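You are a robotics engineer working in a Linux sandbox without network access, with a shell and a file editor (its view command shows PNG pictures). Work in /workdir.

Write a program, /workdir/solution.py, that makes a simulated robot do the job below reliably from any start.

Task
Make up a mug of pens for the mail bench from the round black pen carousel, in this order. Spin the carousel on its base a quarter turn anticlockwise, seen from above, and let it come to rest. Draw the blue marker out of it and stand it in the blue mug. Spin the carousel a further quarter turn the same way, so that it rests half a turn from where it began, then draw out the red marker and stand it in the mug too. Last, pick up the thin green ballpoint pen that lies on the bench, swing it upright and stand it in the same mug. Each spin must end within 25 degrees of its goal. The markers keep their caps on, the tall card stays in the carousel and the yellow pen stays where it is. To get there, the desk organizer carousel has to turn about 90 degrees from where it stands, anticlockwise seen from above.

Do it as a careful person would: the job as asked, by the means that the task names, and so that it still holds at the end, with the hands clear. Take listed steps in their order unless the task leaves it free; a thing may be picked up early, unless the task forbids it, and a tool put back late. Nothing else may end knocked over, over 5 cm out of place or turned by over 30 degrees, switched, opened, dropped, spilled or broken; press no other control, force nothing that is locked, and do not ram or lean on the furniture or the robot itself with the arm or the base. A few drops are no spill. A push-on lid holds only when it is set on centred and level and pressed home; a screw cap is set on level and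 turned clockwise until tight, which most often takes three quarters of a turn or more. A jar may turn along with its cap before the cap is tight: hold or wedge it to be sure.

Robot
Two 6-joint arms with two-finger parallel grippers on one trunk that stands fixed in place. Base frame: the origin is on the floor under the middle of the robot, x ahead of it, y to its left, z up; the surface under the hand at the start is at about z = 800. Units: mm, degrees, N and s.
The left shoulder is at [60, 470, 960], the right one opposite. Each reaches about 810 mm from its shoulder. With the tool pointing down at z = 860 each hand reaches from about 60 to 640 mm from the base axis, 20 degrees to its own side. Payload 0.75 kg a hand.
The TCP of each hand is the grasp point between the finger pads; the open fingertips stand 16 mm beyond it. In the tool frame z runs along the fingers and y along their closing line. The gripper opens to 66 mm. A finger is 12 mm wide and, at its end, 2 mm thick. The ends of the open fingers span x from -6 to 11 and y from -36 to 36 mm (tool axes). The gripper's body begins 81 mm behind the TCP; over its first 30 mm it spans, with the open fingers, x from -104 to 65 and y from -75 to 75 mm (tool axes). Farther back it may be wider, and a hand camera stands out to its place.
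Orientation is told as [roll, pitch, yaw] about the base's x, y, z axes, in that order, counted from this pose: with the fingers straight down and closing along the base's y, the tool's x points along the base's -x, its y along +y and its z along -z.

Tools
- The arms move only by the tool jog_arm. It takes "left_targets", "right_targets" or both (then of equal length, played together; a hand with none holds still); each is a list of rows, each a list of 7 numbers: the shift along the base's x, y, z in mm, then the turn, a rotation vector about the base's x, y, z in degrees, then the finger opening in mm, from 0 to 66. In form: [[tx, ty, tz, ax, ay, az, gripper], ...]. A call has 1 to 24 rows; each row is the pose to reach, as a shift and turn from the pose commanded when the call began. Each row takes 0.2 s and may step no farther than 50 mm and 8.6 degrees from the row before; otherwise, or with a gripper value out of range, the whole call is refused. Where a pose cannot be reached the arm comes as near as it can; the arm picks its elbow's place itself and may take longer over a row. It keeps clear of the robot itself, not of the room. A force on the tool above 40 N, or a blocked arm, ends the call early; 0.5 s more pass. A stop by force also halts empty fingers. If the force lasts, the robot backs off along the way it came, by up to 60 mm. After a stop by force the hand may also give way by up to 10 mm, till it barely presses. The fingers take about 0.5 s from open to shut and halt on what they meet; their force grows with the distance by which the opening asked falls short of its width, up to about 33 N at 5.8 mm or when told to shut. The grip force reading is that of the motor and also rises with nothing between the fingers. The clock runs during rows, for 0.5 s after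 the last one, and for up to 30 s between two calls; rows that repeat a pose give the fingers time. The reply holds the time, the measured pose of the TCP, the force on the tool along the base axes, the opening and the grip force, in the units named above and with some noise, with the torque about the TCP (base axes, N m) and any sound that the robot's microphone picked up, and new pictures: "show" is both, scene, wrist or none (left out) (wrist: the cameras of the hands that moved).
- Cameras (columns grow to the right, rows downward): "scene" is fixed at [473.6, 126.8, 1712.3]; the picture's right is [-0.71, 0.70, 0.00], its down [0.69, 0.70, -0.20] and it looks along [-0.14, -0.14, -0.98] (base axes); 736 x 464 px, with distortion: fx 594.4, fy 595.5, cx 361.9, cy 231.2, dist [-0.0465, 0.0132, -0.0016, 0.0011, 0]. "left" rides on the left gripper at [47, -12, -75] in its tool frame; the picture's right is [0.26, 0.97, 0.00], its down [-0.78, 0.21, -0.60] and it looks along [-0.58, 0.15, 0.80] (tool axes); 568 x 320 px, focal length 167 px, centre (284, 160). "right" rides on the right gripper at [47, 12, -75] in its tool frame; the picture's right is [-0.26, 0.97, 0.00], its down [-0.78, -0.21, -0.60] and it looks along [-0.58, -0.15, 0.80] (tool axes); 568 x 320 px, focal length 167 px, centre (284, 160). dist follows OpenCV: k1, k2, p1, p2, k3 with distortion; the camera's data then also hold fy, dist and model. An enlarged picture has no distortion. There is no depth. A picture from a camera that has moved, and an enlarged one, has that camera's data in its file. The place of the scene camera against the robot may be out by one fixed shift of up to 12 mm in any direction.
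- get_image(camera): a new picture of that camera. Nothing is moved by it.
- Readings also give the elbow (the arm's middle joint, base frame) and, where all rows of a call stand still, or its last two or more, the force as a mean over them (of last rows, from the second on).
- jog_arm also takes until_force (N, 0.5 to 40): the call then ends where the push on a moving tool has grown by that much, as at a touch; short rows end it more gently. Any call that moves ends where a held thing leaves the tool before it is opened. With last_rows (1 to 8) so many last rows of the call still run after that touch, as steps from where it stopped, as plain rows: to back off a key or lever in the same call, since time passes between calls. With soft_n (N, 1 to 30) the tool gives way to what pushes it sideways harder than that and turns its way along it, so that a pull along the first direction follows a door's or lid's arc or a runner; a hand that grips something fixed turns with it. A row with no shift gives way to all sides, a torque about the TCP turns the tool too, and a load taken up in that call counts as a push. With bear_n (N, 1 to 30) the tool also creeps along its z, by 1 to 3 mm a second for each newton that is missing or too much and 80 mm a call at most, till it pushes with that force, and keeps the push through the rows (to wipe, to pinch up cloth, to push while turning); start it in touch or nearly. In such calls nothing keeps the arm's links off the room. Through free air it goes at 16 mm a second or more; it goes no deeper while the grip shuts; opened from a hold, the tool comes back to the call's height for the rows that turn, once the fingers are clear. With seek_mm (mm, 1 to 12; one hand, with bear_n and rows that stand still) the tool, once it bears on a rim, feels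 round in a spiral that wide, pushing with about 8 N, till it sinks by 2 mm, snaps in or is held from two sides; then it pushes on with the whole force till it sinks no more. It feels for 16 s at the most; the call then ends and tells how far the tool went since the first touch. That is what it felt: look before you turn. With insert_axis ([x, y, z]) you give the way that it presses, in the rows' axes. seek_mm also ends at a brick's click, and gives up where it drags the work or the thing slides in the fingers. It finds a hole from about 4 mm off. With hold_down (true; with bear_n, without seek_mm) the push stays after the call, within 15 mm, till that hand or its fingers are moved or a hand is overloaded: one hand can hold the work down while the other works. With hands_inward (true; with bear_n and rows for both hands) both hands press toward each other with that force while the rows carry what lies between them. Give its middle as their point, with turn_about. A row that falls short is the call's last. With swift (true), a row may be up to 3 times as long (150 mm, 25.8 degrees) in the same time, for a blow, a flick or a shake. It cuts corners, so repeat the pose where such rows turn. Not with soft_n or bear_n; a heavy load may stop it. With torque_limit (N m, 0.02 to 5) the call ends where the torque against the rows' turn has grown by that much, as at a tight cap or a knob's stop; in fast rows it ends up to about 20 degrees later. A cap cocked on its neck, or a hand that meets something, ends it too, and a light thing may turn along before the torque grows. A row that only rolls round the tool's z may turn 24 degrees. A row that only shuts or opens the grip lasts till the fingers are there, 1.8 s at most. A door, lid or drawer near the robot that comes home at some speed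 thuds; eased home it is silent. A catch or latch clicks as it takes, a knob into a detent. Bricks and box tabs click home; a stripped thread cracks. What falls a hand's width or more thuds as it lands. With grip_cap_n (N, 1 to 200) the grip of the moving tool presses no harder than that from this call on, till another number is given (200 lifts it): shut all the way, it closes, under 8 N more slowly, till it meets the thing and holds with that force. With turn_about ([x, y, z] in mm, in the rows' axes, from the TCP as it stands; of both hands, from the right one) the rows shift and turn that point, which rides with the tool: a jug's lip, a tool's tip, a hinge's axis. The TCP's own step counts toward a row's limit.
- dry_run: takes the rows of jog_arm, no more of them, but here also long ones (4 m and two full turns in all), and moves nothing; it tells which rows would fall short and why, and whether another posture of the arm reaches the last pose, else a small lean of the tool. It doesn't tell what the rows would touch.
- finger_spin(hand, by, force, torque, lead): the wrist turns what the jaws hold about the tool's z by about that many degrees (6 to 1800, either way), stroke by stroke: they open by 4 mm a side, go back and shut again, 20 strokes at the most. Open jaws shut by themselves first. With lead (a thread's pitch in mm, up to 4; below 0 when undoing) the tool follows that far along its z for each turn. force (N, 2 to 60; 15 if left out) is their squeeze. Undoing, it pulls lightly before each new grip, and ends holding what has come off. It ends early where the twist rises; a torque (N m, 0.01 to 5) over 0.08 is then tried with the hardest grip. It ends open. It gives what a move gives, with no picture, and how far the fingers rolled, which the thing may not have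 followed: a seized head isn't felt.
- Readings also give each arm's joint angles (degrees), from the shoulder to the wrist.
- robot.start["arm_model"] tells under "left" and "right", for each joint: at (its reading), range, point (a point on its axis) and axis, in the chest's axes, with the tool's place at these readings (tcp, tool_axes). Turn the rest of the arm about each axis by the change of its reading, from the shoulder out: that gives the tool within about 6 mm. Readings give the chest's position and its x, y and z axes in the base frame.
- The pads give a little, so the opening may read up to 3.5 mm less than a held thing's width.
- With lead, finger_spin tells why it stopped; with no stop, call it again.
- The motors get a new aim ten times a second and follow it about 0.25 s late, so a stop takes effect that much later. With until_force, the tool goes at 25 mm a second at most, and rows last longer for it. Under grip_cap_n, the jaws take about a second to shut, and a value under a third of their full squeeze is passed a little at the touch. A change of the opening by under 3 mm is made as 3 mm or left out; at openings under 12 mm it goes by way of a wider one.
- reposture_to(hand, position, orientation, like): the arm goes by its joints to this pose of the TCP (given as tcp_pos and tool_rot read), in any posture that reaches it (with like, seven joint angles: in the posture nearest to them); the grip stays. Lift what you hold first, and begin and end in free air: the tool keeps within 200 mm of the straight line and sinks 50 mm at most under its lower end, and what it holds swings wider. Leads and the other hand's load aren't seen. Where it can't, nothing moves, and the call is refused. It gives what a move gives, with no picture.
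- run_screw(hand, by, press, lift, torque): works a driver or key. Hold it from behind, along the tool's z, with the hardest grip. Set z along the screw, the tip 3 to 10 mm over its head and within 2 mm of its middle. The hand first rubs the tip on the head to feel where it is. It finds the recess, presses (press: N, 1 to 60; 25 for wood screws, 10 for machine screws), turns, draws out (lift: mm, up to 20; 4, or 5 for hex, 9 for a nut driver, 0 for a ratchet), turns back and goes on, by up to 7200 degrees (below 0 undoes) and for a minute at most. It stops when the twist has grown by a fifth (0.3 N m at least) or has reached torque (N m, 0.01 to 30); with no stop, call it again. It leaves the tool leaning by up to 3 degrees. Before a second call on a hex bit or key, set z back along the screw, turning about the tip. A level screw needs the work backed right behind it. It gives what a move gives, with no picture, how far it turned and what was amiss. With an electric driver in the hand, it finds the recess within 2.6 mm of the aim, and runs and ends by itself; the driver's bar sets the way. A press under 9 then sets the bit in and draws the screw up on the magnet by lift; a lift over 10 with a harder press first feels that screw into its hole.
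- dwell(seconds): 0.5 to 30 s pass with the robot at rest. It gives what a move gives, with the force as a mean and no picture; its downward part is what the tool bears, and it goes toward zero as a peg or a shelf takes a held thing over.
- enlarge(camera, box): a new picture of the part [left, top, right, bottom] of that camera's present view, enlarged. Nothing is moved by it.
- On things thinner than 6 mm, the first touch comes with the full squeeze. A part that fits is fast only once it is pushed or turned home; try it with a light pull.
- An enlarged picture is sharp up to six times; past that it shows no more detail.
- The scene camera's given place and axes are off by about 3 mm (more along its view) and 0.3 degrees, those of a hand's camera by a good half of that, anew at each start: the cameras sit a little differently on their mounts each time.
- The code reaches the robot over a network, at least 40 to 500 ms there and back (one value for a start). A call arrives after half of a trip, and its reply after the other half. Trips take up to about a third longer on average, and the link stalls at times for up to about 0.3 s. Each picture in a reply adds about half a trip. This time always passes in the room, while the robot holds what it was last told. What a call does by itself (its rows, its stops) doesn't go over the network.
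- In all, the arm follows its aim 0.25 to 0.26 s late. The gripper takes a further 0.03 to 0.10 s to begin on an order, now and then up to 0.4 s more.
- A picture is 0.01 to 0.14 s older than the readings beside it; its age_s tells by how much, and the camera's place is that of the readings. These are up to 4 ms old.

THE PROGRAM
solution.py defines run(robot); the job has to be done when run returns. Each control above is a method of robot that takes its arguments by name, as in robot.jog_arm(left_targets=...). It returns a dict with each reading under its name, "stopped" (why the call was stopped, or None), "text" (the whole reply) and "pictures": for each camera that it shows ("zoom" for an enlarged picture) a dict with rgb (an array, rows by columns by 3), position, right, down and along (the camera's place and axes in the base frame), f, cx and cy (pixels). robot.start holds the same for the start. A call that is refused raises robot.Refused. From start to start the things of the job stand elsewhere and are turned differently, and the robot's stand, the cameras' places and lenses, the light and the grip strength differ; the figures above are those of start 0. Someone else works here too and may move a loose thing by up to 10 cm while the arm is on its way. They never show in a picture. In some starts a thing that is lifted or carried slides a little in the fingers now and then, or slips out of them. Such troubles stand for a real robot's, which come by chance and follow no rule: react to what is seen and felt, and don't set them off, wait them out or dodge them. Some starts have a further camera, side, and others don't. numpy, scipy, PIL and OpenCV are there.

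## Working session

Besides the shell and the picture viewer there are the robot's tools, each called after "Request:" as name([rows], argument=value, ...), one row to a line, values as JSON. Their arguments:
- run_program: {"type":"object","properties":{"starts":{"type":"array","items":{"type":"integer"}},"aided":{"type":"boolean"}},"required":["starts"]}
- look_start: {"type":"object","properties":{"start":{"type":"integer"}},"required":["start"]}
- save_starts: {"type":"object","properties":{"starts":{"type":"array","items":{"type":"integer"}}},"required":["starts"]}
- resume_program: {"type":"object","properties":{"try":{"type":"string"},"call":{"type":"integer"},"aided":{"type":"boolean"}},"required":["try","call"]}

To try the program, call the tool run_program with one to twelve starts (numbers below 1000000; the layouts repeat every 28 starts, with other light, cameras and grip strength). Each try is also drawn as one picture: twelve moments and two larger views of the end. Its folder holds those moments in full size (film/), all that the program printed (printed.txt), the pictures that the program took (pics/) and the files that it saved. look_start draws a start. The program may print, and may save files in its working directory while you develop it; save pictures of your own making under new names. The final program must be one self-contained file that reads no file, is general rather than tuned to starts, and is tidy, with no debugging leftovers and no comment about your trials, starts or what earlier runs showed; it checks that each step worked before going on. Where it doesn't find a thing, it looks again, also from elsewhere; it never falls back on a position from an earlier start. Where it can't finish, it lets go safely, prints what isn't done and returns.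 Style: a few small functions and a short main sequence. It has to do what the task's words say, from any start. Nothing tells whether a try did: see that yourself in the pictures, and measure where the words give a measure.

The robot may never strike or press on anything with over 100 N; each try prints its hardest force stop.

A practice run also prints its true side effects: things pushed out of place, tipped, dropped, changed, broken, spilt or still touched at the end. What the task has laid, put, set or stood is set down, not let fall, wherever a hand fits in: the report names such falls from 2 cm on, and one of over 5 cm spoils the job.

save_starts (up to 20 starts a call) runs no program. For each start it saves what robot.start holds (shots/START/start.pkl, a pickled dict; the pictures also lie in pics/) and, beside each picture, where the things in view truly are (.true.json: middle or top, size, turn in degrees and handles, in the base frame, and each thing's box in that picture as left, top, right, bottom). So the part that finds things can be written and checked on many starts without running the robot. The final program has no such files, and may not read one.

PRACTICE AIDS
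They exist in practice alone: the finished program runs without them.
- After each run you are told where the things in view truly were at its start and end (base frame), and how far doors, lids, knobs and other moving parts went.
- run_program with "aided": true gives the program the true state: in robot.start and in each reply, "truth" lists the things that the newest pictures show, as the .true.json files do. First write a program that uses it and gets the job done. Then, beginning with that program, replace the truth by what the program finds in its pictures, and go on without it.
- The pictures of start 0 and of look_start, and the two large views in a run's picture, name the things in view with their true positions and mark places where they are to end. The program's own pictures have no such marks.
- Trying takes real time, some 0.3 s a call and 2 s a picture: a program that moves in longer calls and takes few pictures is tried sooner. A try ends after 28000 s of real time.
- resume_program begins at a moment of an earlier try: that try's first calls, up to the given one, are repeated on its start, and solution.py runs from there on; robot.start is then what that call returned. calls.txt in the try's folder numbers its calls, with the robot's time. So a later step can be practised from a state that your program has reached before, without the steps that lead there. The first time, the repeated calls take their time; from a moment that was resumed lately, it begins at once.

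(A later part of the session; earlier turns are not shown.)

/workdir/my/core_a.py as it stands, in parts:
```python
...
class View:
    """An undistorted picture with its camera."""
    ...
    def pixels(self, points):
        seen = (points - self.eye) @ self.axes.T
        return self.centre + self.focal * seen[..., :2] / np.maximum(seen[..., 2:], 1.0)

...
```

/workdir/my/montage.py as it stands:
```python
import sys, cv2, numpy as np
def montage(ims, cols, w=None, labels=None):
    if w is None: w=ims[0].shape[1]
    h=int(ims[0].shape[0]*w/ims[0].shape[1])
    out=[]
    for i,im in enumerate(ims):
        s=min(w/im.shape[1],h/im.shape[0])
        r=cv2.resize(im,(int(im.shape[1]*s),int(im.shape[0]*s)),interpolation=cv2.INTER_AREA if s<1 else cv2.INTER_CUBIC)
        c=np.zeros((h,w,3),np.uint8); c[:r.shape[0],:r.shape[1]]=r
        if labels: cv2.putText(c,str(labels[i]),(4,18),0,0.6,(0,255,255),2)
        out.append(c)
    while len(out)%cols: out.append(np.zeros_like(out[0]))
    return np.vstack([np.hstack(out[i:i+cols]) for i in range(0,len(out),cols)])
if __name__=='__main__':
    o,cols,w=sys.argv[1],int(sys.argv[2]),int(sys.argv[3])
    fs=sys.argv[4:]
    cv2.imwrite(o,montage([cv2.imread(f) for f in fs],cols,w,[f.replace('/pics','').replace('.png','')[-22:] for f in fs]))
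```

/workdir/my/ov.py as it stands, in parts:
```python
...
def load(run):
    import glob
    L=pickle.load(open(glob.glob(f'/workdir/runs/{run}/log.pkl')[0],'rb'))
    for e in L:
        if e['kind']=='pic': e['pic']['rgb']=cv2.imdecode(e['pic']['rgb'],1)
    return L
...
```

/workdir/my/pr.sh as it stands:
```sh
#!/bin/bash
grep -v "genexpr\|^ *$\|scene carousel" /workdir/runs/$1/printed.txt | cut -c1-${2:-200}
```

Request:
run_program(starts=[14,15,16,17,18,19,20], aided=true)

```text
start 14: the program ran to its end; ended at 428 s after 222 calls; force stops 0; side effects: none; picture: runs/014_start14/film.png
truly, at the start (base frame, mm): desk organizer carousel middle [558.0, -31.0, 900.0], turned to 0.0 degrees (shut 0.0, open 360.0); marker pen middle [590.0, 60.0, 914.0], turned 180.0 degrees; mug top [368.0, 263.0, 807.0], turned 125.0 degrees; marker pen middle [560.0, -120.0, 914.0], turned 180.0 degrees; ballpoint pen middle [304.0, -8.0, 805.0], turned 68.0 degrees; rate chart middle [499.0, -30.0, 999.0], turned 90.0 degrees; ballpoint pen middle [297.0, -105.0, 805.0], turned -180.0 degrees; marker cap middle [560.0, -120.0, 1001.0], turned 180.0 degrees; mug middle [358.0, 278.0, 847.0], turned 125.0 degrees; marker cap middle [590.0, 60.0, 1001.0], turned 180.0 degrees; desk organizer middle [530.0, -30.0, 810.0], turned 90.0 degrees; mail bench middle drawer middle [441.0, 0.0, 675.0], slid to 0.0 (shut 0.0, open 357.0); parcel middle [600.0, -290.0, 830.0], turned -94.0 degrees; clipped report middle [590.0, 310.0, 801.0], turned -180.0 degrees; envelope middle [370.0, -500.0, 801.0], turned 90.0 degrees
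truly, at the end (base frame, mm): desk organizer carousel middle [502.0, -29.0, 900.0], turned to 179.8 degrees (shut 0.0, open 360.0); marker pen middle [390.0, 272.0, 890.0], turned -41.0 degrees; mug top [368.0, 263.0, 807.0], turned 125.0 degrees; marker pen middle [389.0, 255.0, 889.0], turned 66.0 degrees; ballpoint pen middle [368.0, 262.0, 873.0], turned -7.0 degrees; marker cap middle [425.0, 283.0, 970.0], turned -41.0 degrees; marker cap middle [429.0, 264.0, 965.0], turned 66.0 degrees; envelope middle [370.0, -500.0, 801.0], turned 90.0 degrees; envelope middle [370.0, 600.0, 801.0], turned 90.0 degrees; mug middle [358.0, 278.0, 847.0], turned 125.0 degrees; ballpoint pen middle [297.0, -105.0, 805.0], turned -180.0 degrees; weighing dish middle [390.0, -700.0, 821.0], turned 90.0 degrees
truly, parts that move: desk organizer carousel turns from 0 (shut) to 360 (open) degrees: 0 at the start, 0 to 181.2 on the way, 179.8 at the end; mail bench middle drawer slides from 0 (shut) to 357 (open) mm: 0 at the start, 0 to 0 on the way, 0 at the end; postage meter ink cover turns from 0 (shut) to 100 (open) degrees: -0 at the start, -0 to -0 on the way, -0 at the end; postage meter start key slides from 0 (shut) to 3 (open) mm: -0 at the start, -0 to -0 on the way, -0 at the end; postage meter zero key slides from 0 (shut) to 3 (open) mm: -0 at the start, -0 to -0 on the way, -0 at the end; mail bench left drawer slides from 0 (shut) to 357 (open) mm: 0 at the start, 0 to 0 on the way, 0 at the end
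ot [364.5 253.6 792.9] up% [ 7.7  6.3 99.5] | foot err [-3.5 -9.4 -7.1] top err [ 3.9 -3.4 -7.5]
  [218] survey_mug    right blue marker s=0.36 foot [350.7 268.5 807. ] up% [38.5 10.7 91.7] | foot err [-4.3  7.5 -3. ] top err [-6.9  3.8 -1.4]
  [218] survey_mug    right red marker  s=0.58 foot [341.9 244.6 807. ] up% [45.5 13.3 88. ] | foot err [-6.4 -1.2 -4.6] top err [-7.9  4.5 -4.5]
  [218] survey_mug    right green pen   s=0.46 foot [319.9 258.  807. ] up% [49.6  3.9 86.8] | mid err [-13.4  -1.2  -5.3] foot err [-19.9  -7.4  -2.1] true yaw,tilt,z [ -7.  66. 807.] az 5
  [220] find          scene carousel    s=0.48 foot [528.  -27.8 800. ] up% [  0.   0. 100.] 
  [221] find          scene carousel    s=0.45 foot [527.8 -28.7 800. ] up% [  0.   0. 100.] 
  [222] angle 181 true [179.8]
Done: the carousel is half a turn round, and both markers and the green pen stand in the mug.

start 15: the program ran to its end; ended at 454 s after 291 calls; force stops 0; side effects: none; picture: runs/014_start15/film.png
truly, at the start (base frame, mm): desk organizer carousel middle [558.0, -81.0, 900.0], turned to 0.0 degrees (shut 0.0, open 360.0); marker pen middle [590.0, 10.0, 914.0], turned -180.0 degrees; mug top [450.0, 130.0, 807.0], turned 90.0 degrees; marker pen middle [560.0, -170.0, 914.0], turned -180.0 degrees; ballpoint pen middle [331.0, 165.0, 805.0], turned 131.0 degrees; rate chart middle [499.0, -80.0, 999.0], turned 90.0 degrees; ballpoint pen middle [297.0, -155.0, 805.0], turned -180.0 degrees; marker cap middle [560.0, -170.0, 1001.0], turned -180.0 degrees; mug middle [450.0, 148.0, 847.0], turned 90.0 degrees; desk organizer middle [530.0, -80.0, 810.0], turned 90.0 degrees; marker cap middle [590.0, 10.0, 1001.0], turned -180.0 degrees; mail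 bench middle drawer middle [441.0, -50.0, 675.0], slid to 0.0 (shut 0.0, open 357.0); parcel middle [600.0, -340.0, 830.0], turned -94.0 degrees; clipped report middle [590.0, 260.0, 801.0], turned -180.0 degrees
truly, at the end (base frame, mm): desk organizer carousel middle [502.0, -79.0, 900.0], turned to 180.6 degrees (shut 0.0, open 360.0); marker pen middle [469.0, 122.0, 887.0], turned -33.0 degrees; mug top [450.0, 130.0, 807.0], turned 90.0 degrees; marker pen middle [471.0, 139.0, 888.0], turned 77.0 degrees; ballpoint pen middle [462.0, 110.0, 875.0], turned -6.0 degrees; envelope middle [370.0, 550.0, 801.0], turned 90.0 degrees; envelope middle [370.0, -550.0, 801.0], turned 90.0 degrees; ballpoint pen middle [297.0, -155.0, 805.0], turned -180.0 degrees; parcel middle [600.0, -340.0, 830.0], turned -94.0 degrees
truly, parts that move: desk organizer carousel turns from 0 (shut) to 360 (open) degrees: 0 at the start, 0 to 180.6 on the way, 180.6 at the end; mail bench middle drawer slides from 0 (shut) to 357 (open) mm: 0 at the start, 0 to 0 on the way, 0 at the end; postage meter clear key slides from 0 (shut) to 3 (open) mm: -0 at the start, -0 to -0 on the way, -0 at the end; postage meter zero key slides from 0 (shut) to 3 (open) mm: -0 at the start, -0 to -0 on the way, -0 at the end; postage meter start key slides from 0 (shut) to 3 (open) mm: -0 at the start, -0 to -0 on the way, -0 at the end; postage meter ink cover turns from 0 (shut) to 100 (open) degrees: -0 at the start, -0 to -0 on the way, -0 at the end; mail bench left drawer slides from 0 (shut) to 357 (open) mm: 0 at the start, 0 to 0 on the way, 0 at the end
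.7 781. ] up% [ 6.4  9.1 99.4] | foot err [ -0.5  -5.3 -19. ] top err [  5.6   3.3 -19.6]
  [287] survey_mug    right blue marker s=0.47 foot [421.  127.5 807. ] up% [47.  -9.7 87.7] | foot err [-2.4 -1.6 -5.1] top err [-11.9  -4.9   0. ]
  [287] survey_mug    right red marker  s=0.50 foot [427.5 139.6 807. ] up% [42.7 -5.1 90.3] | foot err [-2.2 -5.4 -3.5] top err [-10.6  -1.8   0.9]
  [287] survey_mug    right green pen   s=0.62 foot [422.4 106.  807. ] up% [41.6 -1.5 90.9] | mid err [-10.5  -5.1  -4.4] foot err [-15.8  -6.5  -2.2] true yaw,tilt,z [ -6.  70. 807.] az -2
  [289] find          scene carousel    s=0.69 foot [523.9 -82.2 800. ] up% [  0.   0. 100.] 
  [290] find          scene carousel    s=0.73 foot [524.2 -83.5 800. ] up% [  0.   0. 100.] 
  [291] angle 184 true [180.6]
Done: the carousel is half a turn round, and both markers and the green pen stand in the mug.

start 16: the program ran to its end; ended at 385 s after 236 calls; force stops 0; side effects: none; picture: runs/014_start16/film.png
truly, at the start (base frame, mm): desk organizer carousel middle [608.0, 19.0, 900.0], turned to 0.0 degrees (shut 0.0, open 360.0); marker pen middle [640.0, 110.0, 914.0], turned -180.0 degrees; mug top [421.0, 337.0, 807.0], turned 79.0 degrees; marker pen middle [610.0, -70.0, 914.0], turned -180.0 degrees; ballpoint pen middle [373.0, 245.0, 805.0], turned -167.0 degrees; ballpoint pen middle [347.0, -55.0, 805.0], turned -180.0 degrees; rate chart middle [549.0, 20.0, 999.0], turned 90.0 degrees; mug middle [424.0, 355.0, 847.0], turned 79.0 degrees; marker cap middle [610.0, -70.0, 1001.0], turned -180.0 degrees; marker cap middle [640.0, 110.0, 1001.0], turned -180.0 degrees; desk organizer middle [580.0, 20.0, 810.0], turned 90.0 degrees; mail bench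 middle drawer middle [491.0, 50.0, 675.0], slid to 0.0 (shut 0.0, open 357.0)
truly, at the end (base frame, mm): desk organizer carousel middle [552.0, 21.0, 900.0], turned to 179.1 degrees (shut 0.0, open 360.0); marker pen middle [441.0, 337.0, 886.0], turned -38.0 degrees; marker pen middle [440.0, 321.0, 891.0], turned 60.0 degrees; ballpoint pen middle [437.0, 350.0, 874.0], turned 8.0 degrees; marker cap middle [474.0, 325.0, 971.0], turned 60.0 degrees; marker cap middle [487.0, 342.0, 960.0], turned -38.0 degrees; envelope middle [420.0, -450.0, 801.0], turned 90.0 degrees; mug middle [424.0, 355.0, 847.0], turned 79.0 degrees; envelope middle [420.0, 650.0, 801.0], turned 90.0 degrees; weighing dish middle [440.0, -650.0, 821.0], turned 90.0 degrees
truly, parts that move: desk organizer carousel turns from 0 (shut) to 360 (open) degrees: 0 at the start, 0 to 179.1 on the way, 179.1 at the end; mail bench middle drawer slides from 0 (shut) to 357 (open) mm: 0 at the start, 0 to 0 on the way, 0 at the end; mail bench left drawer slides from 0 (shut) to 357 (open) mm: 0 at the start, 0 to 0 on the way, 0 at the end; postage meter ink cover turns from 0 (shut) to 100 (open) degrees: -0 at the start, -0 to -0 on the way, -0 at the end; postage meter start key slides from 0 (shut) to 3 (open) mm: -0 at the start, -0 to -0 on the way, -0 at the end; postage meter zero key slides from 0 (shut) to 3 (open) mm: -0 at the start, -0 to -0 on the way, -0 at the end
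[416.9 332.6 789.4] up% [11.9  6.7 99.1] | foot err [ -4.1  -4.4 -10.6] top err [  7.2   2.  -11.5]
  [231] survey_mug    right blue marker s=0.25 foot [396.9 332.7 807. ] up% [43.9  7.7 89.5] | foot err [ 2.2  0.8 -4.4] top err [-15.4   4.7   5.1]
  [231] survey_mug    right red marker  s=0.59 foot [408.8 317.9 807. ] up% [38.7  4.6 92.1] | foot err [ 3.2  1.  -3.1] top err [ 2.4  0.9 -2.8]
  [231] survey_mug    right green pen   s=0.52 foot [405.2 347.8 807. ] up% [43.2  4.9 90.1] | mid err [-1.6  1.2 -3.9] foot err [-5.8  1.4 -2.1] true yaw,tilt,z [  8.  68. 807.] az 6
  [234] find          scene carousel    s=0.77 foot [582.8  21.2 800. ] up% [  0.   0. 100.] 
  [235] find          scene carousel    s=0.76 foot [584.1  19.6 800. ] up% [  0.   0. 100.] 
  [236] angle 181 true [179.1]
Done: the carousel is half a turn round, and both markers and the green pen stand in the mug.

start 17: the program ran to its end; ended at 338 s after 232 calls; force stops 0; side effects: none; picture: runs/014_start17/film.png
truly, at the start (base frame, mm): desk organizer carousel middle [558.0, -31.0, 900.0], turned to 0.0 degrees (shut 0.0, open 360.0); marker pen middle [590.0, 60.0, 914.0], turned 180.0 degrees; mug top [424.0, 200.0, 807.0], turned 0.0 degrees; marker pen middle [560.0, -120.0, 914.0], turned 180.0 degrees; ballpoint pen middle [276.0, 209.0, 805.0], turned -96.0 degrees; rate chart middle [499.0, -30.0, 999.0], turned 90.0 degrees; ballpoint pen middle [297.0, -105.0, 805.0], turned -180.0 degrees; marker cap middle [560.0, -120.0, 1001.0], turned 180.0 degrees; mug middle [442.0, 200.0, 847.0], turned 0.0 degrees; marker cap middle [590.0, 60.0, 1001.0], turned 180.0 degrees; desk organizer middle [530.0, -30.0, 810.0], turned 90.0 degrees; parcel middle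 [600.0, -290.0, 830.0], turned -94.0 degrees; clipped report middle [590.0, 310.0, 801.0], turned -180.0 degrees; envelope middle [370.0, -500.0, 801.0], turned 90.0 degrees
truly, at the end (base frame, mm): desk organizer carousel middle [502.0, -31.0, 900.0], turned to 183.7 degrees (shut 0.0, open 360.0); marker pen middle [443.0, 204.0, 886.0], turned -53.0 degrees; mug top [424.0, 200.0, 807.0], turned 0.0 degrees; marker pen middle [445.0, 187.0, 889.0], turned 81.0 degrees; ballpoint pen middle [408.0, 213.0, 877.0], turned -175.0 degrees; envelope middle [370.0, -500.0, 801.0], turned 90.0 degrees; envelope middle [370.0, 600.0, 801.0], turned 90.0 degrees; marker cap middle [489.0, 210.0, 960.0], turned -53.0 degrees; marker cap middle [484.0, 192.0, 967.0], turned 81.0 degrees; ballpoint pen middle [297.0, -105.0, 805.0], turned -180.0 degrees; weighing dish middle [390.0, -700.0, 821.0], turned 90.0 degrees; mug middle [442.0, 200.0, 847.0], turned 0.0 degrees
truly, parts that move: desk organizer carousel turns from 0 (shut) to 360 (open) degrees: 0 at the start, 0 to 183.7 on the way, 183.7 at the end; postage meter clear key slides from 0 (shut) to 3 (open) mm: -0 at the start, -0 to -0 on the way, -0 at the end; postage meter zero key slides from 0 (shut) to 3 (open) mm: -0 at the start, -0 to -0 on the way, -0 at the end; postage meter ink cover turns from 0 (shut) to 100 (open) degrees: -0 at the start, -0 to -0 on the way, -0 at the end; postage meter start key slides from 0 (shut) to 3 (open) mm: -0 at the start, -0 to -0 on the way, -0 at the end
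t [423.7 206.9 796.1] up% [ 6.2  4.9 99.7] | foot err [-0.3  6.9 -3.9] top err [ 5.6 11.5 -4.2]
  [228] survey_mug    right blue marker s=0.35 foot [391.6 197.  807. ] up% [43.5  9.9 89.5] | foot err [-5.  -0.9 -4.4] top err [-23.3   5.    5.1]
  [228] survey_mug    right red marker  s=0.55 foot [406.9 189.7 807. ] up% [40.6  2.7 91.3] | foot err [ 1.2  7.7 -3.4] top err [-6.8  1.7  0.7]
  [228] survey_mug    right green pen   s=0.47 foot [401.7 204.  807. ] up% [ 3.  11.8 99.3] | mid err [-4.2 -0.7 -0.5] foot err [-6.3 -9.   0. ] true yaw,tilt,z [-175.   90.  807.] az 76
  [230] find          scene carousel    s=0.41 foot [530.2 -27.9 800. ] up% [  0.   0. 100.] 
  [231] find          scene carousel    s=0.38 foot [530.5 -26.6 800. ] up% [  0.   0. 100.] 
  [232] angle 189 true [183.7]
Done: the carousel is half a turn round, and both markers and the green pen stand in the mug.

start 18: the program ran to its end; ended at 360 s after 233 calls; force stops 0; side effects: none; picture: runs/014_start18/film.png
truly, at the start (base frame, mm): desk organizer carousel middle [608.0, -31.0, 900.0], turned to 0.0 degrees (shut 0.0, open 360.0); marker pen middle [640.0, 60.0, 914.0], turned -180.0 degrees; mug top [505.0, 286.0, 807.0], turned 164.0 degrees; marker pen middle [610.0, -120.0, 914.0], turned -180.0 degrees; ballpoint pen middle [330.0, 144.0, 805.0], turned 105.0 degrees; weighing dish middle [440.0, -700.0, 821.0], turned 90.0 degrees; rate chart middle [549.0, -30.0, 999.0], turned 90.0 degrees; mug middle [488.0, 291.0, 847.0], turned 164.0 degrees; open mailing carton middle [440.0, -880.0, 835.0], turned -90.0 degrees; marker cap middle [640.0, 60.0, 1001.0], turned -180.0 degrees; ballpoint pen middle [347.0, -105.0, 805.0], turned -180.0 degrees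; envelope middle [420.0, -500.0, 801.0], turned 90.0 degrees; desk organizer middle [580.0, -30.0, 810.0], turned 90.0 degrees; marker cap middle [610.0, -120.0, 1001.0], turned -180.0 degrees; seed packet middle [650.0, -660.0, 801.0], turned -90.0 degrees; seed packet middle [650.0, -750.0, 801.0], turned -94.0 degrees
truly, at the end (base frame, mm): desk organizer carousel middle [552.0, -27.0, 900.0], turned to 175.5 degrees (shut 0.0, open 360.0); marker pen middle [525.0, 280.0, 887.0], turned -17.0 degrees; mug top [505.0, 286.0, 807.0], turned 164.0 degrees; marker pen middle [524.0, 297.0, 888.0], turned -33.0 degrees; ballpoint pen middle [517.0, 265.0, 874.0], turned 5.0 degrees; envelope middle [420.0, -500.0, 801.0], turned 90.0 degrees; envelope middle [420.0, 600.0, 801.0], turned 90.0 degrees; marker cap middle [566.0, 297.0, 965.0], turned -33.0 degrees; marker cap middle [570.0, 280.0, 961.0], turned -17.0 degrees; ballpoint pen middle [347.0, -105.0, 805.0], turned -180.0 degrees; mug middle [488.0, 291.0, 847.0], turned 164.0 degrees
truly, parts that move: desk organizer carousel turns from 0 (shut) to 360 (open) degrees: 0 at the start, 0 to 175.5 on the way, 175.5 at the end; mail bench right drawer slides from 0 (shut) to 357 (open) mm: 0 at the start, 0 to 0 on the way, 0 at the end; mail bench middle drawer slides from 0 (shut) to 357 (open) mm: 0 at the start, 0 to 0 on the way, 0 at the end; postage meter clear key slides from 0 (shut) to 3 (open) mm: -0 at the start, -0 to -0 on the way, -0 at the end; postage meter ink cover turns from 0 (shut) to 100 (open) degrees: -0 at the start, -0 to -0 on the way, -0 at the end; postage meter start key slides from 0 (shut) to 3 (open) mm: -0 at the start, -0 to -0 on the way, -0 at the end; postage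 meter zero key slides from 0 (shut) to 3 (open) mm: -0 at the start, -0 to -0 on the way, -0 at the end; mail bench left drawer slides from 0 (shut) to 357 (open) mm: 0 at the start, 0 to 0 on the way, 0 at the end
t [499.  287.  787.8] up% [ 1.1  8.  99.7] | foot err [ -6.    1.  -12.2] top err [ -5.    8.7 -12.5]
  [228] survey_mug    right blue marker s=0.51 foot [498.6 289.6 807. ] up% [45.3 -5.2 89. ] | foot err [19.4  9.6 -4.8] top err [ 6.1 -0.8  2.3]
  [228] survey_mug    right red marker  s=0.52 foot [491.7 299.1 807. ] up% [45.8 -0.8 88.9] | foot err [ 9.8  2.1 -3.7] top err [ 5.6  0.5 -1.5]
  [228] survey_mug    right green pen   s=0.59 foot [486.8 257.  807. ] up% [46.1  8.3 88.4] | mid err [ 2.  -2.2 -5.2] foot err [-4.1 -5.7 -2.1] true yaw,tilt,z [  5.  68. 807.] az 10
  [231] find          scene carousel    s=0.69 foot [584.7 -31.5 800. ] up% [  0.   0. 100.] 
  [232] find          scene carousel    s=0.69 foot [585.6 -32.3 800. ] up% [  0.   0. 100.] 
  [233] angle 178 true [175.5]
Done: the carousel is half a turn round, and both markers and the green pen stand in the mug.

start 19: the program ran to its end; ended at 378 s after 222 calls; force stops 0; side effects: none; picture: runs/014_start19/film.png
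truly, at the start (base frame, mm): desk organizer carousel middle [608.0, -31.0, 900.0], turned to 0.0 degrees (shut 0.0, open 360.0); marker pen middle [640.0, 60.0, 914.0], turned 180.0 degrees; mug top [441.0, 273.0, 807.0], turned -98.0 degrees; marker pen middle [610.0, -120.0, 914.0], turned 180.0 degrees; ballpoint pen middle [311.0, 54.0, 805.0], turned -82.0 degrees; ballpoint pen middle [347.0, -105.0, 805.0], turned -180.0 degrees; mug middle [438.0, 255.0, 847.0], turned -98.0 degrees; rate chart middle [549.0, -30.0, 999.0], turned 90.0 degrees; marker cap middle [610.0, -120.0, 1001.0], turned 180.0 degrees; marker cap middle [640.0, 60.0, 1001.0], turned 180.0 degrees; desk organizer middle [580.0, -30.0, 810.0], turned 90.0 degrees; mail bench middle drawer middle [491.0, 0.0, 675.0], slid to 0.0 (shut 0.0, open 357.0); parcel middle [650.0, -290.0, 830.0], turned -94.0 degrees; clipped report middle [640.0, 310.0, 801.0], turned -180.0 degrees; envelope middle [420.0, -500.0, 801.0], turned 90.0 degrees
truly, at the end (base frame, mm): desk organizer carousel middle [556.0, -27.0, 900.0], turned to 168.8 degrees (shut 0.0, open 360.0); marker pen middle [462.0, 280.0, 890.0], turned -41.0 degrees; mug top [438.0, 275.0, 807.0], turned -96.0 degrees; marker pen middle [457.0, 263.0, 888.0], turned 30.0 degrees; ballpoint pen middle [439.0, 278.0, 873.0], turned -180.0 degrees; marker cap middle [498.0, 281.0, 970.0], turned -41.0 degrees; marker cap middle [500.0, 262.0, 964.0], turned 30.0 degrees; envelope middle [420.0, -500.0, 801.0], turned 90.0 degrees; envelope middle [420.0, 600.0, 801.0], turned 90.0 degrees; mug middle [436.0, 257.0, 847.0], turned -96.0 degrees; ballpoint pen middle [347.0, -105.0, 805.0], turned -180.0 degrees
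truly, parts that move: desk organizer carousel turns from 0 (shut) to 360 (open) degrees: 0 at the start, 0 to 168.8 on the way, 168.8 at the end; mail bench middle drawer slides from 0 (shut) to 357 (open) mm: 0 at the start, 0 to 0 on the way, 0 at the end; postage meter ink cover turns from 0 (shut) to 100 (open) degrees: -0 at the start, -0 to -0 on the way, -0 at the end; postage meter start key slides from 0 (shut) to 3 (open) mm: -0 at the start, -0 to -0 on the way, -0 at the end; postage meter zero key slides from 0 (shut) to 3 (open) mm: -0 at the start, -0 to -0 on the way, -0 at the end; postage meter clear key slides from 0 (shut) to 3 (open) mm: -0 at the start, -0 to -0 on the way, -0 at the end; mail bench left drawer slides from 0 (shut) to 357 (open) mm: 0 at the start, 0 to 0 on the way, 0 at the end
.3 268.8 775.7] up% [-5.6 13.1 99. ] | foot err [ -3.7  -6.2 -24.3] top err [ -9.    6.3 -25.3]
  [218] survey_mug    right blue marker s=0.30 foot [429.3 281.3 807. ] up% [36.   0.5 93.3] | foot err [ 3.4  2.3 -2.8] top err [-6.7  1.1  1.5]
  [218] survey_mug    right red marker  s=0.62 foot [414.9 267.9 807. ] up% [43.  -4.  90.2] | foot err [ 1.2  3.9 -4.4] top err [-11.3  -1.7   1.9]
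  [218] survey_mug    right green pen   s=0.60 foot [400.1 284.3 807. ] up% [41.5 -6.8 90.7] | mid err [-9.8  1.5 -2.5] foot err [-9.3  6.3 -2.6] true yaw,tilt,z [-180.   65.  807.] az -9
  [220] find          scene carousel    s=0.75 foot [579.9 -34.1 800. ] up% [  0.   0. 100.] 
  [221] find          scene carousel    s=0.72 foot [580.1 -32.8 800. ] up% [  0.   0. 100.] 
  [222] angle 169 true [168.8]
Done: the carousel is half a turn round, and both markers and the green pen stand in the mug.

start 20: the program ran to its end; ended at 354 s after 234 calls; force stops 0; side effects: none; picture: runs/014_start20/film.png
truly, at the start (base frame, mm): desk organizer carousel middle [608.0, -31.0, 900.0], turned to 0.0 degrees (shut 0.0, open 360.0); marker pen middle [640.0, 60.0, 914.0], turned 180.0 degrees; marker pen middle [610.0, -120.0, 914.0], turned 180.0 degrees; ballpoint pen middle [350.0, 174.0, 805.0], turned 105.0 degrees; mug middle [458.0, 247.0, 847.0], turned 134.0 degrees; weighing dish middle [440.0, -700.0, 821.0], turned 90.0 degrees; rate chart middle [549.0, -30.0, 999.0], turned 90.0 degrees; ballpoint pen middle [347.0, -105.0, 805.0], turned -180.0 degrees; open mailing carton middle [440.0, -880.0, 835.0], turned -90.0 degrees; marker cap middle [640.0, 60.0, 1001.0], turned 180.0 degrees; envelope middle [420.0, -500.0, 801.0], turned 90.0 degrees; desk organizer middle [580.0, -30.0, 810.0], turned 90.0 degrees; marker cap middle [610.0, -120.0, 1001.0], turned 180.0 degrees; mail bench middle drawer middle [491.0, 0.0, 675.0], slid to 0.0 (shut 0.0, open 357.0); seed packet middle [650.0, -660.0, 801.0], turned -90.0 degrees; seed packet middle [650.0, -750.0, 801.0], turned -94.0 degrees
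truly, at the end (base frame, mm): desk organizer carousel middle [552.0, -28.0, 900.0], turned to 178.0 degrees (shut 0.0, open 360.0); marker pen middle [490.0, 236.0, 886.0], turned -22.0 degrees; mug top [470.0, 234.0, 807.0], turned 134.0 degrees; marker pen middle [490.0, 219.0, 891.0], turned 70.0 degrees; ballpoint pen middle [472.0, 249.0, 877.0], turned 179.0 degrees; envelope middle [420.0, -500.0, 801.0], turned 90.0 degrees; envelope middle [420.0, 600.0, 801.0], turned 90.0 degrees; marker cap middle [526.0, 224.0, 970.0], turned 70.0 degrees; marker cap middle [537.0, 240.0, 960.0], turned -22.0 degrees; mug middle [458.0, 247.0, 847.0], turned 134.0 degrees; ballpoint pen middle [347.0, -105.0, 805.0], turned -180.0 degrees
truly, parts that move: desk organizer carousel turns from 0 (shut) to 360 (open) degrees: 0 at the start, 0 to 178 on the way, 178 at the end; mail bench middle drawer slides from 0 (shut) to 357 (open) mm: 0 at the start, 0 to 0 on the way, 0 at the end; mail bench right drawer slides from 0 (shut) to 357 (open) mm: 0 at the start, 0 to 0 on the way, 0 at the end; postage meter ink cover turns from 0 (shut) to 100 (open) degrees: -0 at the start, -0 to -0 on the way, -0 at the end; postage meter start key slides from 0 (shut) to 3 (open) mm: -0 at the start, -0 to -0 on the way, -0 at the end; postage meter zero key slides from 0 (shut) to 3 (open) mm: -0 at the start, -0 to -0 on the way, -0 at the end; mail bench left drawer slides from 0 (shut) to 357 (open) mm: 0 at the start, 0 to 0 on the way, 0 at the end
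[465.6 231.2 784.3] up% [ 6.2  9.1 99.4] | foot err [ -4.4  -2.8 -15.7] top err [  1.5   5.9 -16.3]
  [230] survey_mug    right blue marker s=0.33 foot [448.  234.9 807. ] up% [49.3  4.1 86.9] | foot err [ 5.2  2.9 -4.8] top err [-3.4  2.   0.4]
  [230] survey_mug    right red marker  s=0.57 foot [454.3 215.1 807. ] up% [39.7  5.7 91.6] | foot err [ 0.8  1.1 -4.1] top err [-2.7  1.  -2.5]
  [230] survey_mug    right green pen   s=0.51 foot [472.4 251.1 807. ] up% [ -0.7  -1.  100. ] | mid err [-0.1  1.5 -0. ] foot err [-0.8  2.1 -0. ] true yaw,tilt,z [179.  89. 807.] az -128
  [232] find          scene carousel    s=0.62 foot [581. -30. 800.] up% [  0.   0. 100.] 
  [233] find          scene carousel    s=0.65 foot [581.2 -30.4 800. ] up% [  0.   0. 100.] 
  [234] angle 183 true [178.0]
Done: the carousel is half a turn round, and both markers and the green pen stand in the mug.
```

```bash
cd /workdir && for s in 14 15 16 17 18 19 20; do echo "== $s"; grep -h "Setback\|jog \|angle \|gap " runs/014_start$s/printed.txt | cut -c1-170; done
```

```text
== 14
  [6] angle 0 true [0.0]
  [10] angle 0 true [0.0]
  [18] angle 62 true [63.6]
  [26] angle 91 true [91.9]
  [37] angle 91 true [91.9]
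       gap 15.6 tcp [435.2, 19.3, 1002.9] J [41.5, 19.2, 0.0, 96.6, 81.1, 26.9, -91.6]
  [64] jog left f=9 [] [  0.7  -0.6 -15.2]
  [81] angle 91 true [91.9]
  [84] angle 91 true [91.9]
  [92] angle 165 true [164.2]
  [101] angle 184 true [181.2]
  [112] angle 182 true [181.2]
       gap 16.3 tcp [495.5, 53.1, 1013.3] J [33.6, 22.9, 0.0, 88.4, 72.6, 34.0, -86.9]
  [150] jog left f=8 [] [  0.1  -1.  -13.2]
  [184] jog left f=9 [] [  2.   -2.5 -11.6]
       gap 8.4 tcp [319.8, 32.6, 814.3] J [50.9, 34.8, 0.0, 91.4, 31.5, 45.6, 97.4]
  [205] jog left f=9 [] [  1.3  -0.9 -17.9]
  [222] angle 181 true [179.8]
== 15
  [6] angle 1 true [0.0]
  [9] angle 1 true [0.0]
  [17] angle 66 true [66.2]
  [25] angle 89 true [88.9]
  [36] angle 89 true [88.9]
       gap 14.6 tcp [438.7, -26.2, 999.8] J [45.8, 25.2, 0.0, 87.1, 71.1, 23.1, -80.2]
  [80] jog left f=8 [] [  1.4  -0.5 -10.5]
  [97] angle 92 true [88.9]
  [100] angle 92 true [88.9]
  [108] angle 159 true [158.0]
  [117] angle 179 true [180.6]
  [128] angle 179 true [180.6]
Setback while trying to stand the red marker in the mug: the fingers missed the red marker
  [154] angle 179 true [180.6]
Setback while trying to stand the red marker in the mug: the fingers missed the red marker
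  [183] angle 179 true [180.6]
       gap 12.5 tcp [500.1, -7.0, 1012.3] J [40.4, 28.7, 0.0, 82.8, 86.2, 23.2, -95.4]
  [214] jog left f=8 [] [  0.8  -0.9 -14.3]
  [244] jog left f=13 ['left hand out of reach, approached as far as the arm can: row 1 (row 1: joint 6 at its end (1 is at the shoulder); short by 15.0 mm and 1.0 degree
  [245] jog left f=7 ['left hand out of reach, approached as far as the arm can: row 2 (row 2: joint 6 at its end (1 is at the shoulder); short by 8.0 mm and 1.0 degrees)
  [246] jog left f=8 ['left hand out of reach, approached as far as the arm can: row 2 (row 2: joint 6 at its end (1 is at the shoulder); short by 15.0 mm and 2.0 degrees
  [247] jog left f=7 ['left hand out of reach, approached as far as the arm can: row 1 (row 1: joint 6 at its end (1 is at the shoulder); short by 8.0 mm and 2.0 degrees)
  [249] jog left f=11 ['left hand out of reach, approached as far as the arm can: row 3 (row 3: joint 6 at its end (1 is at the shoulder); short by 9.0 mm and 1.0 degrees
  [250] jog left f=10 ['left hand out of reach, approached as far as the arm can: row 2 (row 2: joint 6 at its end (1 is at the shoulder); short by 5.0 mm and 2.0 degrees
  [251] jog left f=8 ['left hand out of reach, approached as far as the arm can: row 1 (row 1: joint 6 at its end (1 is at the shoulder); short by 3.0 mm and 1.0 degrees)
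  [252] jog left f=9 ['left hand out of reach, approached as far as the arm can: row 1 (row 1: joint 6 at its end (1 is at the shoulder); short by 3.0 mm and 1.0 degrees)
  [253] jog left f=7 [] [  1.8  -3.2 -13.3]
       gap 8.4 tcp [302.2, 188.7, 816.1] J [50.1, 11.9, 0.0, 130.3, -5.0, 18.1, -174.3]
  [274] jog left f=12 [] [  0.1  -0.3 -23.6]
  [291] angle 184 true [180.6]
== 16
  [6] angle -2 true [0.0]
  [9] angle -2 true [0.0]
  [10] jog right f=7 ['right hand out of reach, approached as far as the arm can: row 6 (row 6: joint 2 at its end (1 is at the shoulder); short by 13.0 mm and 1.0 degree
  [11] jog right f=6 ['right hand out of reach, approached as far as the arm can: row 2 (row 2: joint 2 at its end (1 is at the shoulder); short by 10.0 mm and 1.0 degree
  [12] jog right f=4 ['right hand out of reach, approached as far as the arm can: row 1 (row 1: joint 2 at its end (1 is at the shoulder); short by 11.0 mm and 1.0 degree
  [13] jog right f=4 ['right hand out of reach, approached as far as the arm can: row 1 (row 1: joint 2 at its end (1 is at the shoulder); short by 10.0 mm and 1.0 degree
  [20] angle 68 true [67.7]
  [28] angle 92 true [90.8]
  [40] angle 92 true [90.8]
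       gap 14.1 tcp [503.3, 84.2, 1020.7] J [29.1, 21.1, 0.0, 90.8, 75.9, 38.9, -89.9]
  [76] jog left f=10 [] [  0.9  -0.4 -14.4]
  [95] angle 88 true [90.8]
  [98] angle 88 true [90.8]
  [106] angle 159 true [161.6]
  [115] angle 180 true [179.1]
  [127] angle 180 true [179.1]
       gap 15.2 tcp [564.2, 122.8, 1029.9] J [24.2, 23.3, 0.0, 87.1, 79.1, 34.2, -91.2]
  [157] jog left f=8 [] [  0.4  -0.5 -14.3]
  [195] jog left f=13 [] [  3.   -3.5 -14.7]
       gap 8.4 tcp [325.7, 237.1, 812.5] J [54.3, 15.1, 0.0, 128.3, -43.5, 35.4, -72.7]
  [216] jog left f=8 [] [  0.4   0.8 -17.1]
  [236] angle 181 true [179.1]
== 17
  [6] angle 0 true [0.0]
  [10] angle 0 true [0.0]
  [18] angle 73 true [72.5]
  [26] angle 92 true [89.8]
  [37] angle 92 true [89.8]
       gap 16.3 tcp [437.8, 28.2, 1002.3] J [41.0, 18.2, 0.0, 97.8, 79.9, 25.9, -93.1]
  [71] jog left f=9 [] [ 1.   0.4 -9.9]
  [90] angle 90 true [89.8]
  [93] angle 90 true [89.8]
  [101] angle 163 true [163.7]
  [110] angle 182 true [183.7]
  [123] angle 182 true [183.7]
       gap 13.8 tcp [496.0, 48.7, 1015.5] J [34.0, 23.0, 0.0, 89.4, 78.8, 32.7, -93.9]
  [158] jog left f=8 [] [  0.7  -0.8 -15. ]
  [195] jog left f=8 [] [  0.3   0.7 -12. ]
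       gap 8.4 tcp [276.7, 168.5, 816.0] J [61.8, 31.0, 0.0, 98.3, -14.9, 72.4, -27.7]
  [213] jog left f=10 [] [  0.4  -0.5 -24.1]
  [232] angle 189 true [183.7]
== 18
  [6] angle -1 true [0.0]
  [10] angle -1 true [0.0]
  [18] angle 72 true [73.6]
  [26] angle 90 true [90.3]
  [38] angle 90 true [90.3]
       gap 14.2 tcp [487.5, 19.1, 1006.6] J [37.2, 26.3, 0.0, 83.8, 69.7, 32.7, -80.1]
  [68] jog left f=9 [] [  0.7   0.3 -15.3]
  [86] angle 90 true [90.3]
  [89] angle 90 true [90.3]
  [97] angle 161 true [160.5]
  [106] angle 178 true [175.5]
  [117] angle 178 true [175.5]
       gap 15.7 tcp [555.8, 51.2, 1022.7] J [34.1, 27.4, 0.0, 84.4, 93.8, 20.1, -99.2]
  [152] jog left f=7 [] [  0.5   0.4 -13.7]
  [189] jog left f=7 [] [  1.8  -2.7 -12.1]
       gap 8.3 tcp [320.1, 180.4, 815.5] J [41.2, 14.6, 0.0, 128.6, 43.4, 19.7, 108.6]
  [214] jog left f=10 [] [  0.5  -0.3 -12.1]
  [233] angle 178 true [175.5]
== 19
  [6] angle 1 true [0.0]
  [10] angle 1 true [0.0]
  [18] angle 72 true [71.3]
  [26] angle 86 true [86.4]
  [37] angle 86 true [86.4]
       gap 16.5 tcp [493.3, 29.0, 1010.7] J [34.4, 27.1, 0.0, 83.1, 74.3, 38.2, -89.7]
  [69] jog left f=8 [] [  1.   -0.5 -13.5]
  [87] angle 90 true [86.4]
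  [91] angle 90 true [86.4]
  [99] angle 153 true [152.1]
  [108] angle 169 true [168.8]
  [120] angle 169 true [168.8]
       gap 12.5 tcp [579.6, 44.5, 1026.9] J [33.0, 31.7, 0.0, 78.0, 94.8, 21.8, -99.1]
  [148] jog left f=8 [] [  0.7  -0.3 -14.1]
  [183] jog left f=13 [] [  2.   -2.7 -10. ]
       gap 8.4 tcp [302.2, 65.6, 817.2] J [53.3, 24.5, 0.0, 111.3, 36.6, 23.7, 118.6]
  [204] jog left f=7 [] [ 0.6 -1.2 -3.5]
  [222] angle 169 true [168.8]
== 20
  [6] angle 0 true [0.0]
  [9] angle 0 true [0.0]
  [17] angle 71 true [68.6]
  [25] angle 89 true [88.8]
  [36] angle 89 true [88.8]
       gap 16.5 tcp [493.8, 34.3, 1009.7] J [35.6, 24.7, 0.0, 87.1, 75.7, 31.6, -89.5]
  [68] jog left f=9 [] [  1.   -1.  -16.3]
  [86] angle 87 true [88.8]
  [89] angle 87 true [88.8]
  [97] angle 163 true [162.5]
  [106] angle 181 true [178.0]
  [117] angle 181 true [178.0]
       gap 14.0 tcp [558.4, 59.4, 1020.0] J [31.7, 28.2, 0.0, 81.4, 79.8, 26.6, -89.5]
  [150] jog left f=7 [] [  0.4  -0.2 -14.6]
  [185] jog left f=9 [] [ 5.2 -7.1 -9.9]
       gap 8.3 tcp [364.1, 107.4, 816.8] J [53.0, 44.0, 0.0, 70.8, -7.1, 80.1, -20.2]
  [216] jog left f=11 [] [ 1.4 -1.3 -7. ]
  [234] angle 183 true [178.0]
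```

```bash
cd /workdir && my/pr.sh 014_start15 200 | grep -v view_of_mug | sed -n '/\[128\]/,/\[200\]/p' | head -70; python3 - <<'EOF'
import sys; sys.path.insert(0,'/workdir/my')
from ov import load
for run in ['014_start15']:
    L=load(run)
    for e in L:
        if e['kind']=='jog' and e['side']=='left' and 128<e['call']<216: s=e['state']; print(e['call'],s['left_tcp_pos'],s['left_tool_rot'],s['left_finger_gap'],s['left_grasp_force'])
EOF
```

```text
  [128] angle 179 true [180.6]
  [129] find_in_cup   scene red marker  s=0.84 foot [494.8  -6.8 826. ] up% [-0.2  6.9 99.8] 
  [129] t=182.0 >draw_marker
       [(array([179.5,   0. ,  65.3]), array([-94. ,  -0. , -34.2])), -65]
       route [ 256.4  484.2 1130.4] -> [ 265.6  405.9 1115.1] [ 42.3 -82.8 -36.8] -> [ 467.9   66.6 1040.9]
  [133] aim           left  red marker  s=0.78 foot [491.   -6.3 820.3] up% [ 2.   3.  99.9] | foot err [ -8.  -16.3  -5.7] top err [ -4.  -10.2  -5.9]
  [136] aim           left  red marker  s=0.78 foot [498.5  -7.7 823.5] up% [  1.1   0.1 100. ] | foot err [ -0.5 -17.7  -2.5] top err [  1.7 -17.4  -2.5]
  [137] t=198.2 >grasp
  [138] t=200.0 >let_go 
        marker [499.  10. 826.] [  1.1   0.  100. ] 
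        marker [424.3 131.1 810.9] [51.9 -4.6 85.4] 
        mug [450. 130. 800.] [  0.   0. 100.] 
        pen [331. 165. 805.] [131.   0. 800.]
  [140] t=204.0 <let_go 
        marker [499.  10. 826.] [  0.   0. 100.] 
        marker [424.3 131.1 810.9] [51.9 -4.6 85.4] 
        mug [450. 130. 800.] [  0.   0. 100.] 
        pen [331. 165. 805.] [131.   0. 800.]
Setback while trying to stand the red marker in the mug: the fingers missed the red marker
       route [ 482.3   36.4 1084.9] -> [ 372.   268.9 1115.1] [ 43.  -80.1 -41.6] -> [ 260.  480. 1130.]
  [143] t=211.5 >survey_mug
  [144] find          scene mug         s=0.54 foot [440.4 126.7 800. ] up% [  0.   0. 100.] | foot err [-9.6 -3.3  0. ] top err [-9.6 -3.3  0. ]
  [145] find          scene mug         s=0.51 foot [442.9 125.8 800. ] up% [  0.   0. 100.] | foot err [-7.1 -4.2  0. ] top err [-7.1 -4.2  0. ]
  [150] survey_mug    right blue marker s=0.51 foot [417.8 127.1 807. ] up% [49.2 -4.1 87. ] | foot err [-6.5 -3.9 -3.9] top err [-12.   -2.9  -0.6]
  [154] angle 179 true [180.6]
  [155] find_in_cup   scene red marker  s=0.84 foot [494.9  -6.8 826. ] up% [-0.1  6.8 99.8] 
  [155] t=221.2 >draw_marker
       [(array([179.5,   0. ,  65.3]), array([-94. ,  -0. , -34.2])), -65]
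       route [ 252.5  481.3 1131.6] -> [ 251.5  479.9 1131.9] [ 57.6 -57.7 -58. ] -> [ 467.9   66.6 1040.9]
  [159] aim           left  red marker  s=0.79 foot [494.1  -2.  820.2] up% [  0.6   0.4 100. ] | foot err [ -4.9 -12.   -5.8] top err [ -3.6 -11.3  -5.8]
  [164] aim           left  red marker  s=0.77 foot [498.7  -5.3 824.3] up% [  2.1  -2.4 100. ] | foot err [ -0.3 -15.3  -1.7] top err [  3.8 -20.   -1.8]
  [166] t=240.0 >grasp
  [167] t=241.8 >let_go 
        marker [500.  10. 826.] [  0.   0. 100.] 
        marker [424.3 131.1 810.9] [51.9 -4.6 85.4] 
        mug [450. 130. 800.] [  0.   0. 100.] 
        pen [331. 165. 805.] [131.   0. 800.]
  [169] t=245.9 <let_go 
        marker [499.  10. 826.] [  0.   0. 100.] 
        marker [424.3 131.1 810.9] [51.9 -4.6 85.4] 
        mug [450. 130. 800.] [  0.   0. 100.] 
        pen [331. 165. 805.] [131.   0. 800.]
Setback while trying to stand the red marker in the mug: the fingers missed the red marker
       route [ 483.9   35.1 1084.3] -> [ 453.1   91.6 1093.8] [ 52.7 -19.8 -82.7] -> [ 260.  480. 1130.]
  [172] t=254.8 >survey_mug
  [173] find          scene mug         s=0.54 foot [441.2 125.  800. ] up% [  0.   0. 100.] | foot err [-8.8 -5.   0. ] top err [-8.8 -5.   0. ]
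  [174] find          scene mug         s=0.51 foot [443.  125.8 800. ] up% [  0.   0. 100.] | foot err [-7.  -4.2  0. ] top err [-7.  -4.2  0. ]
  [179] survey_mug    right blue marker s=0.56 foot [418.6 127.3 807. ] up% [50.  -4.1 86.5] | foot err [-5.7 -3.8 -3.9] top err [-9.5 -2.8 -1.6]
  [183] angle 179 true [180.6]
  [184] find_in_cup   scene red marker  s=0.84 foot [494.9  -5.8 826. ] up% [-0.2  6.3 99.8] 
  [184] t=264.5 >draw_marker
       [(array([179.5,   0. ,  65.3]), array([-94. ,  -0. , -34.2])), -65]
       route [ 263.4  478.1 1135.7] -> [ 299.5  394.9 1119.5] [ 60.  -45.3 -65.9] -> [ 467.9   66.6 1040.9]
  [188] aim           left  red marker  s=0.80 foot [494.3  -4.5 820.4] up% [  1.1   1.2 100. ] | foot err [ -4.7 -14.5  -5.6] top err [ -2.6 -12.2  -5.7]
  [190] aim           left  red marker  s=0.81 foot [498.8  -4.8 822.8] up% [  0.7  -1.1 100. ] | foot err [ -0.2 -14.8  -3.2] top err [  1.1 -17.1  -3.2]
  [191] t=278.8 >grasp
       gap 12.5 tcp [500.1, -7.0, 1012.3] J [40.4, 28.7, 0.0, 82.8, 86.2, 23.2, -95.4]
  [192] t=280.6 <grasp 
        marker [500.  10. 826.] [  0.   0. 100.] 
        marker [424.3 131.1 810.9] [51.9 -4.6 85.4] 
        mug [450. 130. 800.] [  0.   0. 100.] 
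        pen [331. 165. 805.] [131.   0. 800.]
  [193] t=284.3 >stand_in_mug
       [(array([440.6, 144.8, 812. ]), array([16.6, -3.3, 98.6])), -15]
       route [ 503.6  -11.5 1217.1] -> [ 404.5  306.1 1216.3] [ 82.8 -27.5 -48.9] -> [ 473.5  128.9 1201.2]
  [199] sight_held_rod right red marker  s=0.69 foot [ 419.7  147.3 1021.6] up% [16.1 -4.7 98.6] | foot err [-4.1 -1.8  3.1] top err [-8.8 -4.1  3.8]
  [205] sight_held_rod right red marker  s=0.73 foot [444.4 136.  922.7] up% [16.2 -3.  98.6] | foot err [-3.3 -3.   4.1] top err [-7.9 -4.4  4.9]
  [214] jog left f=8 [] [  0.8  -0.9 -14.3]
  [214] t=322.4 >let_go 
        marker [446.9 147.  808.3] [17.2 -2.3 98.5] 
130 [256.4, 484.2, 1130.4] [-0.4, -20.3, 0.5] 45.7 0.0
131 [267.0, 406.2, 1118.4] [0.2, -67.9, -62.7] 45.7 0.0
132 [466.2, 68.1, 1034.7] [-1.0, -69.8, -64.7] 45.7 0.1
134 [484.8, 20.9, 1019.1] [-5.5, -71.1, -59.7] 45.7 0.1
135 [485.2, 20.3, 1020.8] [-5.6, -71.0, -59.8] 45.7 0.0
137 [501.5, -8.6, 1014.7] [-2.3, -69.9, -63.0] 45.7 0.1
138 [501.9, -9.1, 1014.3] [-1.8, -69.7, -63.1] 12.0 29.9
139 [501.9, -9.0, 1014.1] [-1.6, -69.6, -63.2] 31.0 0.1
140 [481.2, 36.9, 1018.5] [-3.6, -68.5, -61.4] 31.0 0.1
141 [482.3, 36.4, 1084.9] [-4.3, -68.0, -60.7] 31.0 0.0
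142 [374.0, 269.7, 1141.9] [-3.8, -67.4, -57.7] 31.0 0.0
143 [252.4, 480.7, 1131.9] [0.6, -20.5, -1.5] 31.0 0.0
156 [252.5, 481.3, 1131.6] [0.6, -20.3, -1.4] 46.0 0.1
157 [253.0, 480.5, 1134.9] [1.0, -54.1, -45.4] 46.0 0.0
158 [464.2, 68.2, 1033.6] [-2.0, -69.9, -63.4] 46.0 0.0
160 [488.7, 20.5, 1022.1] [-1.6, -69.9, -63.9] 46.0 0.0
161 [488.4, 17.3, 1024.0] [-0.1, -70.6, -64.9] 46.0 0.1
162 [486.0, 19.4, 1016.9] [-1.3, -69.5, -63.8] 46.0 0.2
163 [485.5, 19.1, 1016.5] [-2.3, -69.4, -62.8] 46.0 0.0
165 [500.3, -8.5, 1022.9] [-0.9, -69.0, -64.4] 46.0 0.0
166 [501.9, -10.4, 1015.9] [-1.3, -68.3, -63.6] 46.0 0.0
167 [501.9, -10.3, 1015.7] [-0.8, -68.2, -64.0] 11.8 29.9
168 [501.9, -10.2, 1015.2] [-0.5, -68.0, -64.4] 30.8 0.1
169 [482.3, 35.6, 1022.2] [-2.8, -66.7, -62.3] 30.8 0.0
170 [483.9, 35.1, 1084.3] [-3.4, -66.2, -61.7] 30.8 0.0
171 [448.3, 96.4, 1118.3] [1.4, -36.4, -21.6] 30.8 0.1
172 [263.5, 477.8, 1135.8] [-0.3, -20.3, 0.6] 30.8 0.0
185 [263.4, 478.1, 1135.7] [-0.3, -20.3, 0.7] 45.8 0.1
186 [296.1, 398.0, 1121.5] [0.1, -48.8, -37.5] 45.8 0.0
187 [467.5, 66.8, 1032.6] [-1.3, -69.2, -63.0] 45.8 0.1
189 [487.1, 18.7, 1022.6] [-2.5, -71.0, -63.1] 45.8 0.0
191 [499.6, -6.6, 1012.6] [-0.6, -69.0, -64.6] 45.8 0.1
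192 [500.1, -7.0, 1012.3] [-0.1, -68.8, -65.1] 12.5 30.1
193 [503.6, -11.5, 1217.1] [0.3, -68.8, -65.3] 12.5 29.8
194 [405.0, 301.4, 1211.6] [-0.5, -60.3, -17.9] 12.5 30.1
195 [469.9, 134.8, 1206.1] [-1.5, -60.8, -14.1] 12.5 30.4
200 [493.0, 125.5, 1114.5] [-3.5, -61.2, -11.9] 12.5 29.7
201 [493.1, 125.2, 1106.3] [-3.1, -60.7, -12.1] 12.5 30.2
206 [494.0, 125.6, 1067.5] [-3.2, -60.8, -11.8] 12.5 30.2
207 [491.5, 122.9, 1065.6] [-2.7, -60.4, -12.8] 12.5 29.9
208 [487.1, 131.1, 1040.0] [-1.5, -59.4, -14.1] 12.5 30.0
209 [489.9, 134.4, 1039.7] [-1.3, -59.3, -14.2] 12.5 29.9
210 [491.2, 133.5, 1047.1] [-2.5, -60.3, -12.9] 12.5 29.7
211 [490.5, 133.7, 1050.8] [-3.0, -60.4, -12.3] 12.5 30.1
212 [489.7, 134.9, 1036.2] [-6.4, -62.7, -9.0] 12.5 30.4
213 [488.8, 132.4, 1009.4] [-3.0, -60.3, -12.7] 12.5 30.2
214 [489.6, 131.5, 995.1] [-3.3, -60.8, -12.6] 12.5 29.8
215 [489.9, 131.0, 996.4] [-3.4, -61.1, -12.5] 30.5 0.1
```

```bash
cd /workdir && python3 - <<'EOF'
import sys; sys.path.insert(0,'/workdir/my')
from ov import *
ims=[];labs=[]
for run in ['014_start15','014_start19','014_start14','014_start17']:
    L=load(run); P={e['call']:e for e in L if e['kind']=='pic'}
    f=[e for e in L if e['kind']=='fit' and e['who']=='sight_held_rod' and 'red' in e['shape'][0]][1]
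    for c,cam in zip(f['pics'],f['cams']):
        im=P[c]['pic']['rgb'][...,::-1]; v=View(P[c]['pic']); v.eye,v.axes=cam
        x,y=v.pixels(f['foot']+185*f['up']).astype(int); im=cv2.copyMakeBorder(im,100,100,100,100,0)[y+30:y+170,x+30:x+170]
        ims.append(cv2.resize((255*(im/255.)**0.6).astype(np.uint8),(440,440),interpolation=cv2.INTER_CUBIC)); labs.append(f"{run} {P[c]['state']['left_finger_gap']}")
cv2.imwrite('/tmp/ov.png',montage(ims,4,440,labs))
EOF
```

```text
(no output)
```

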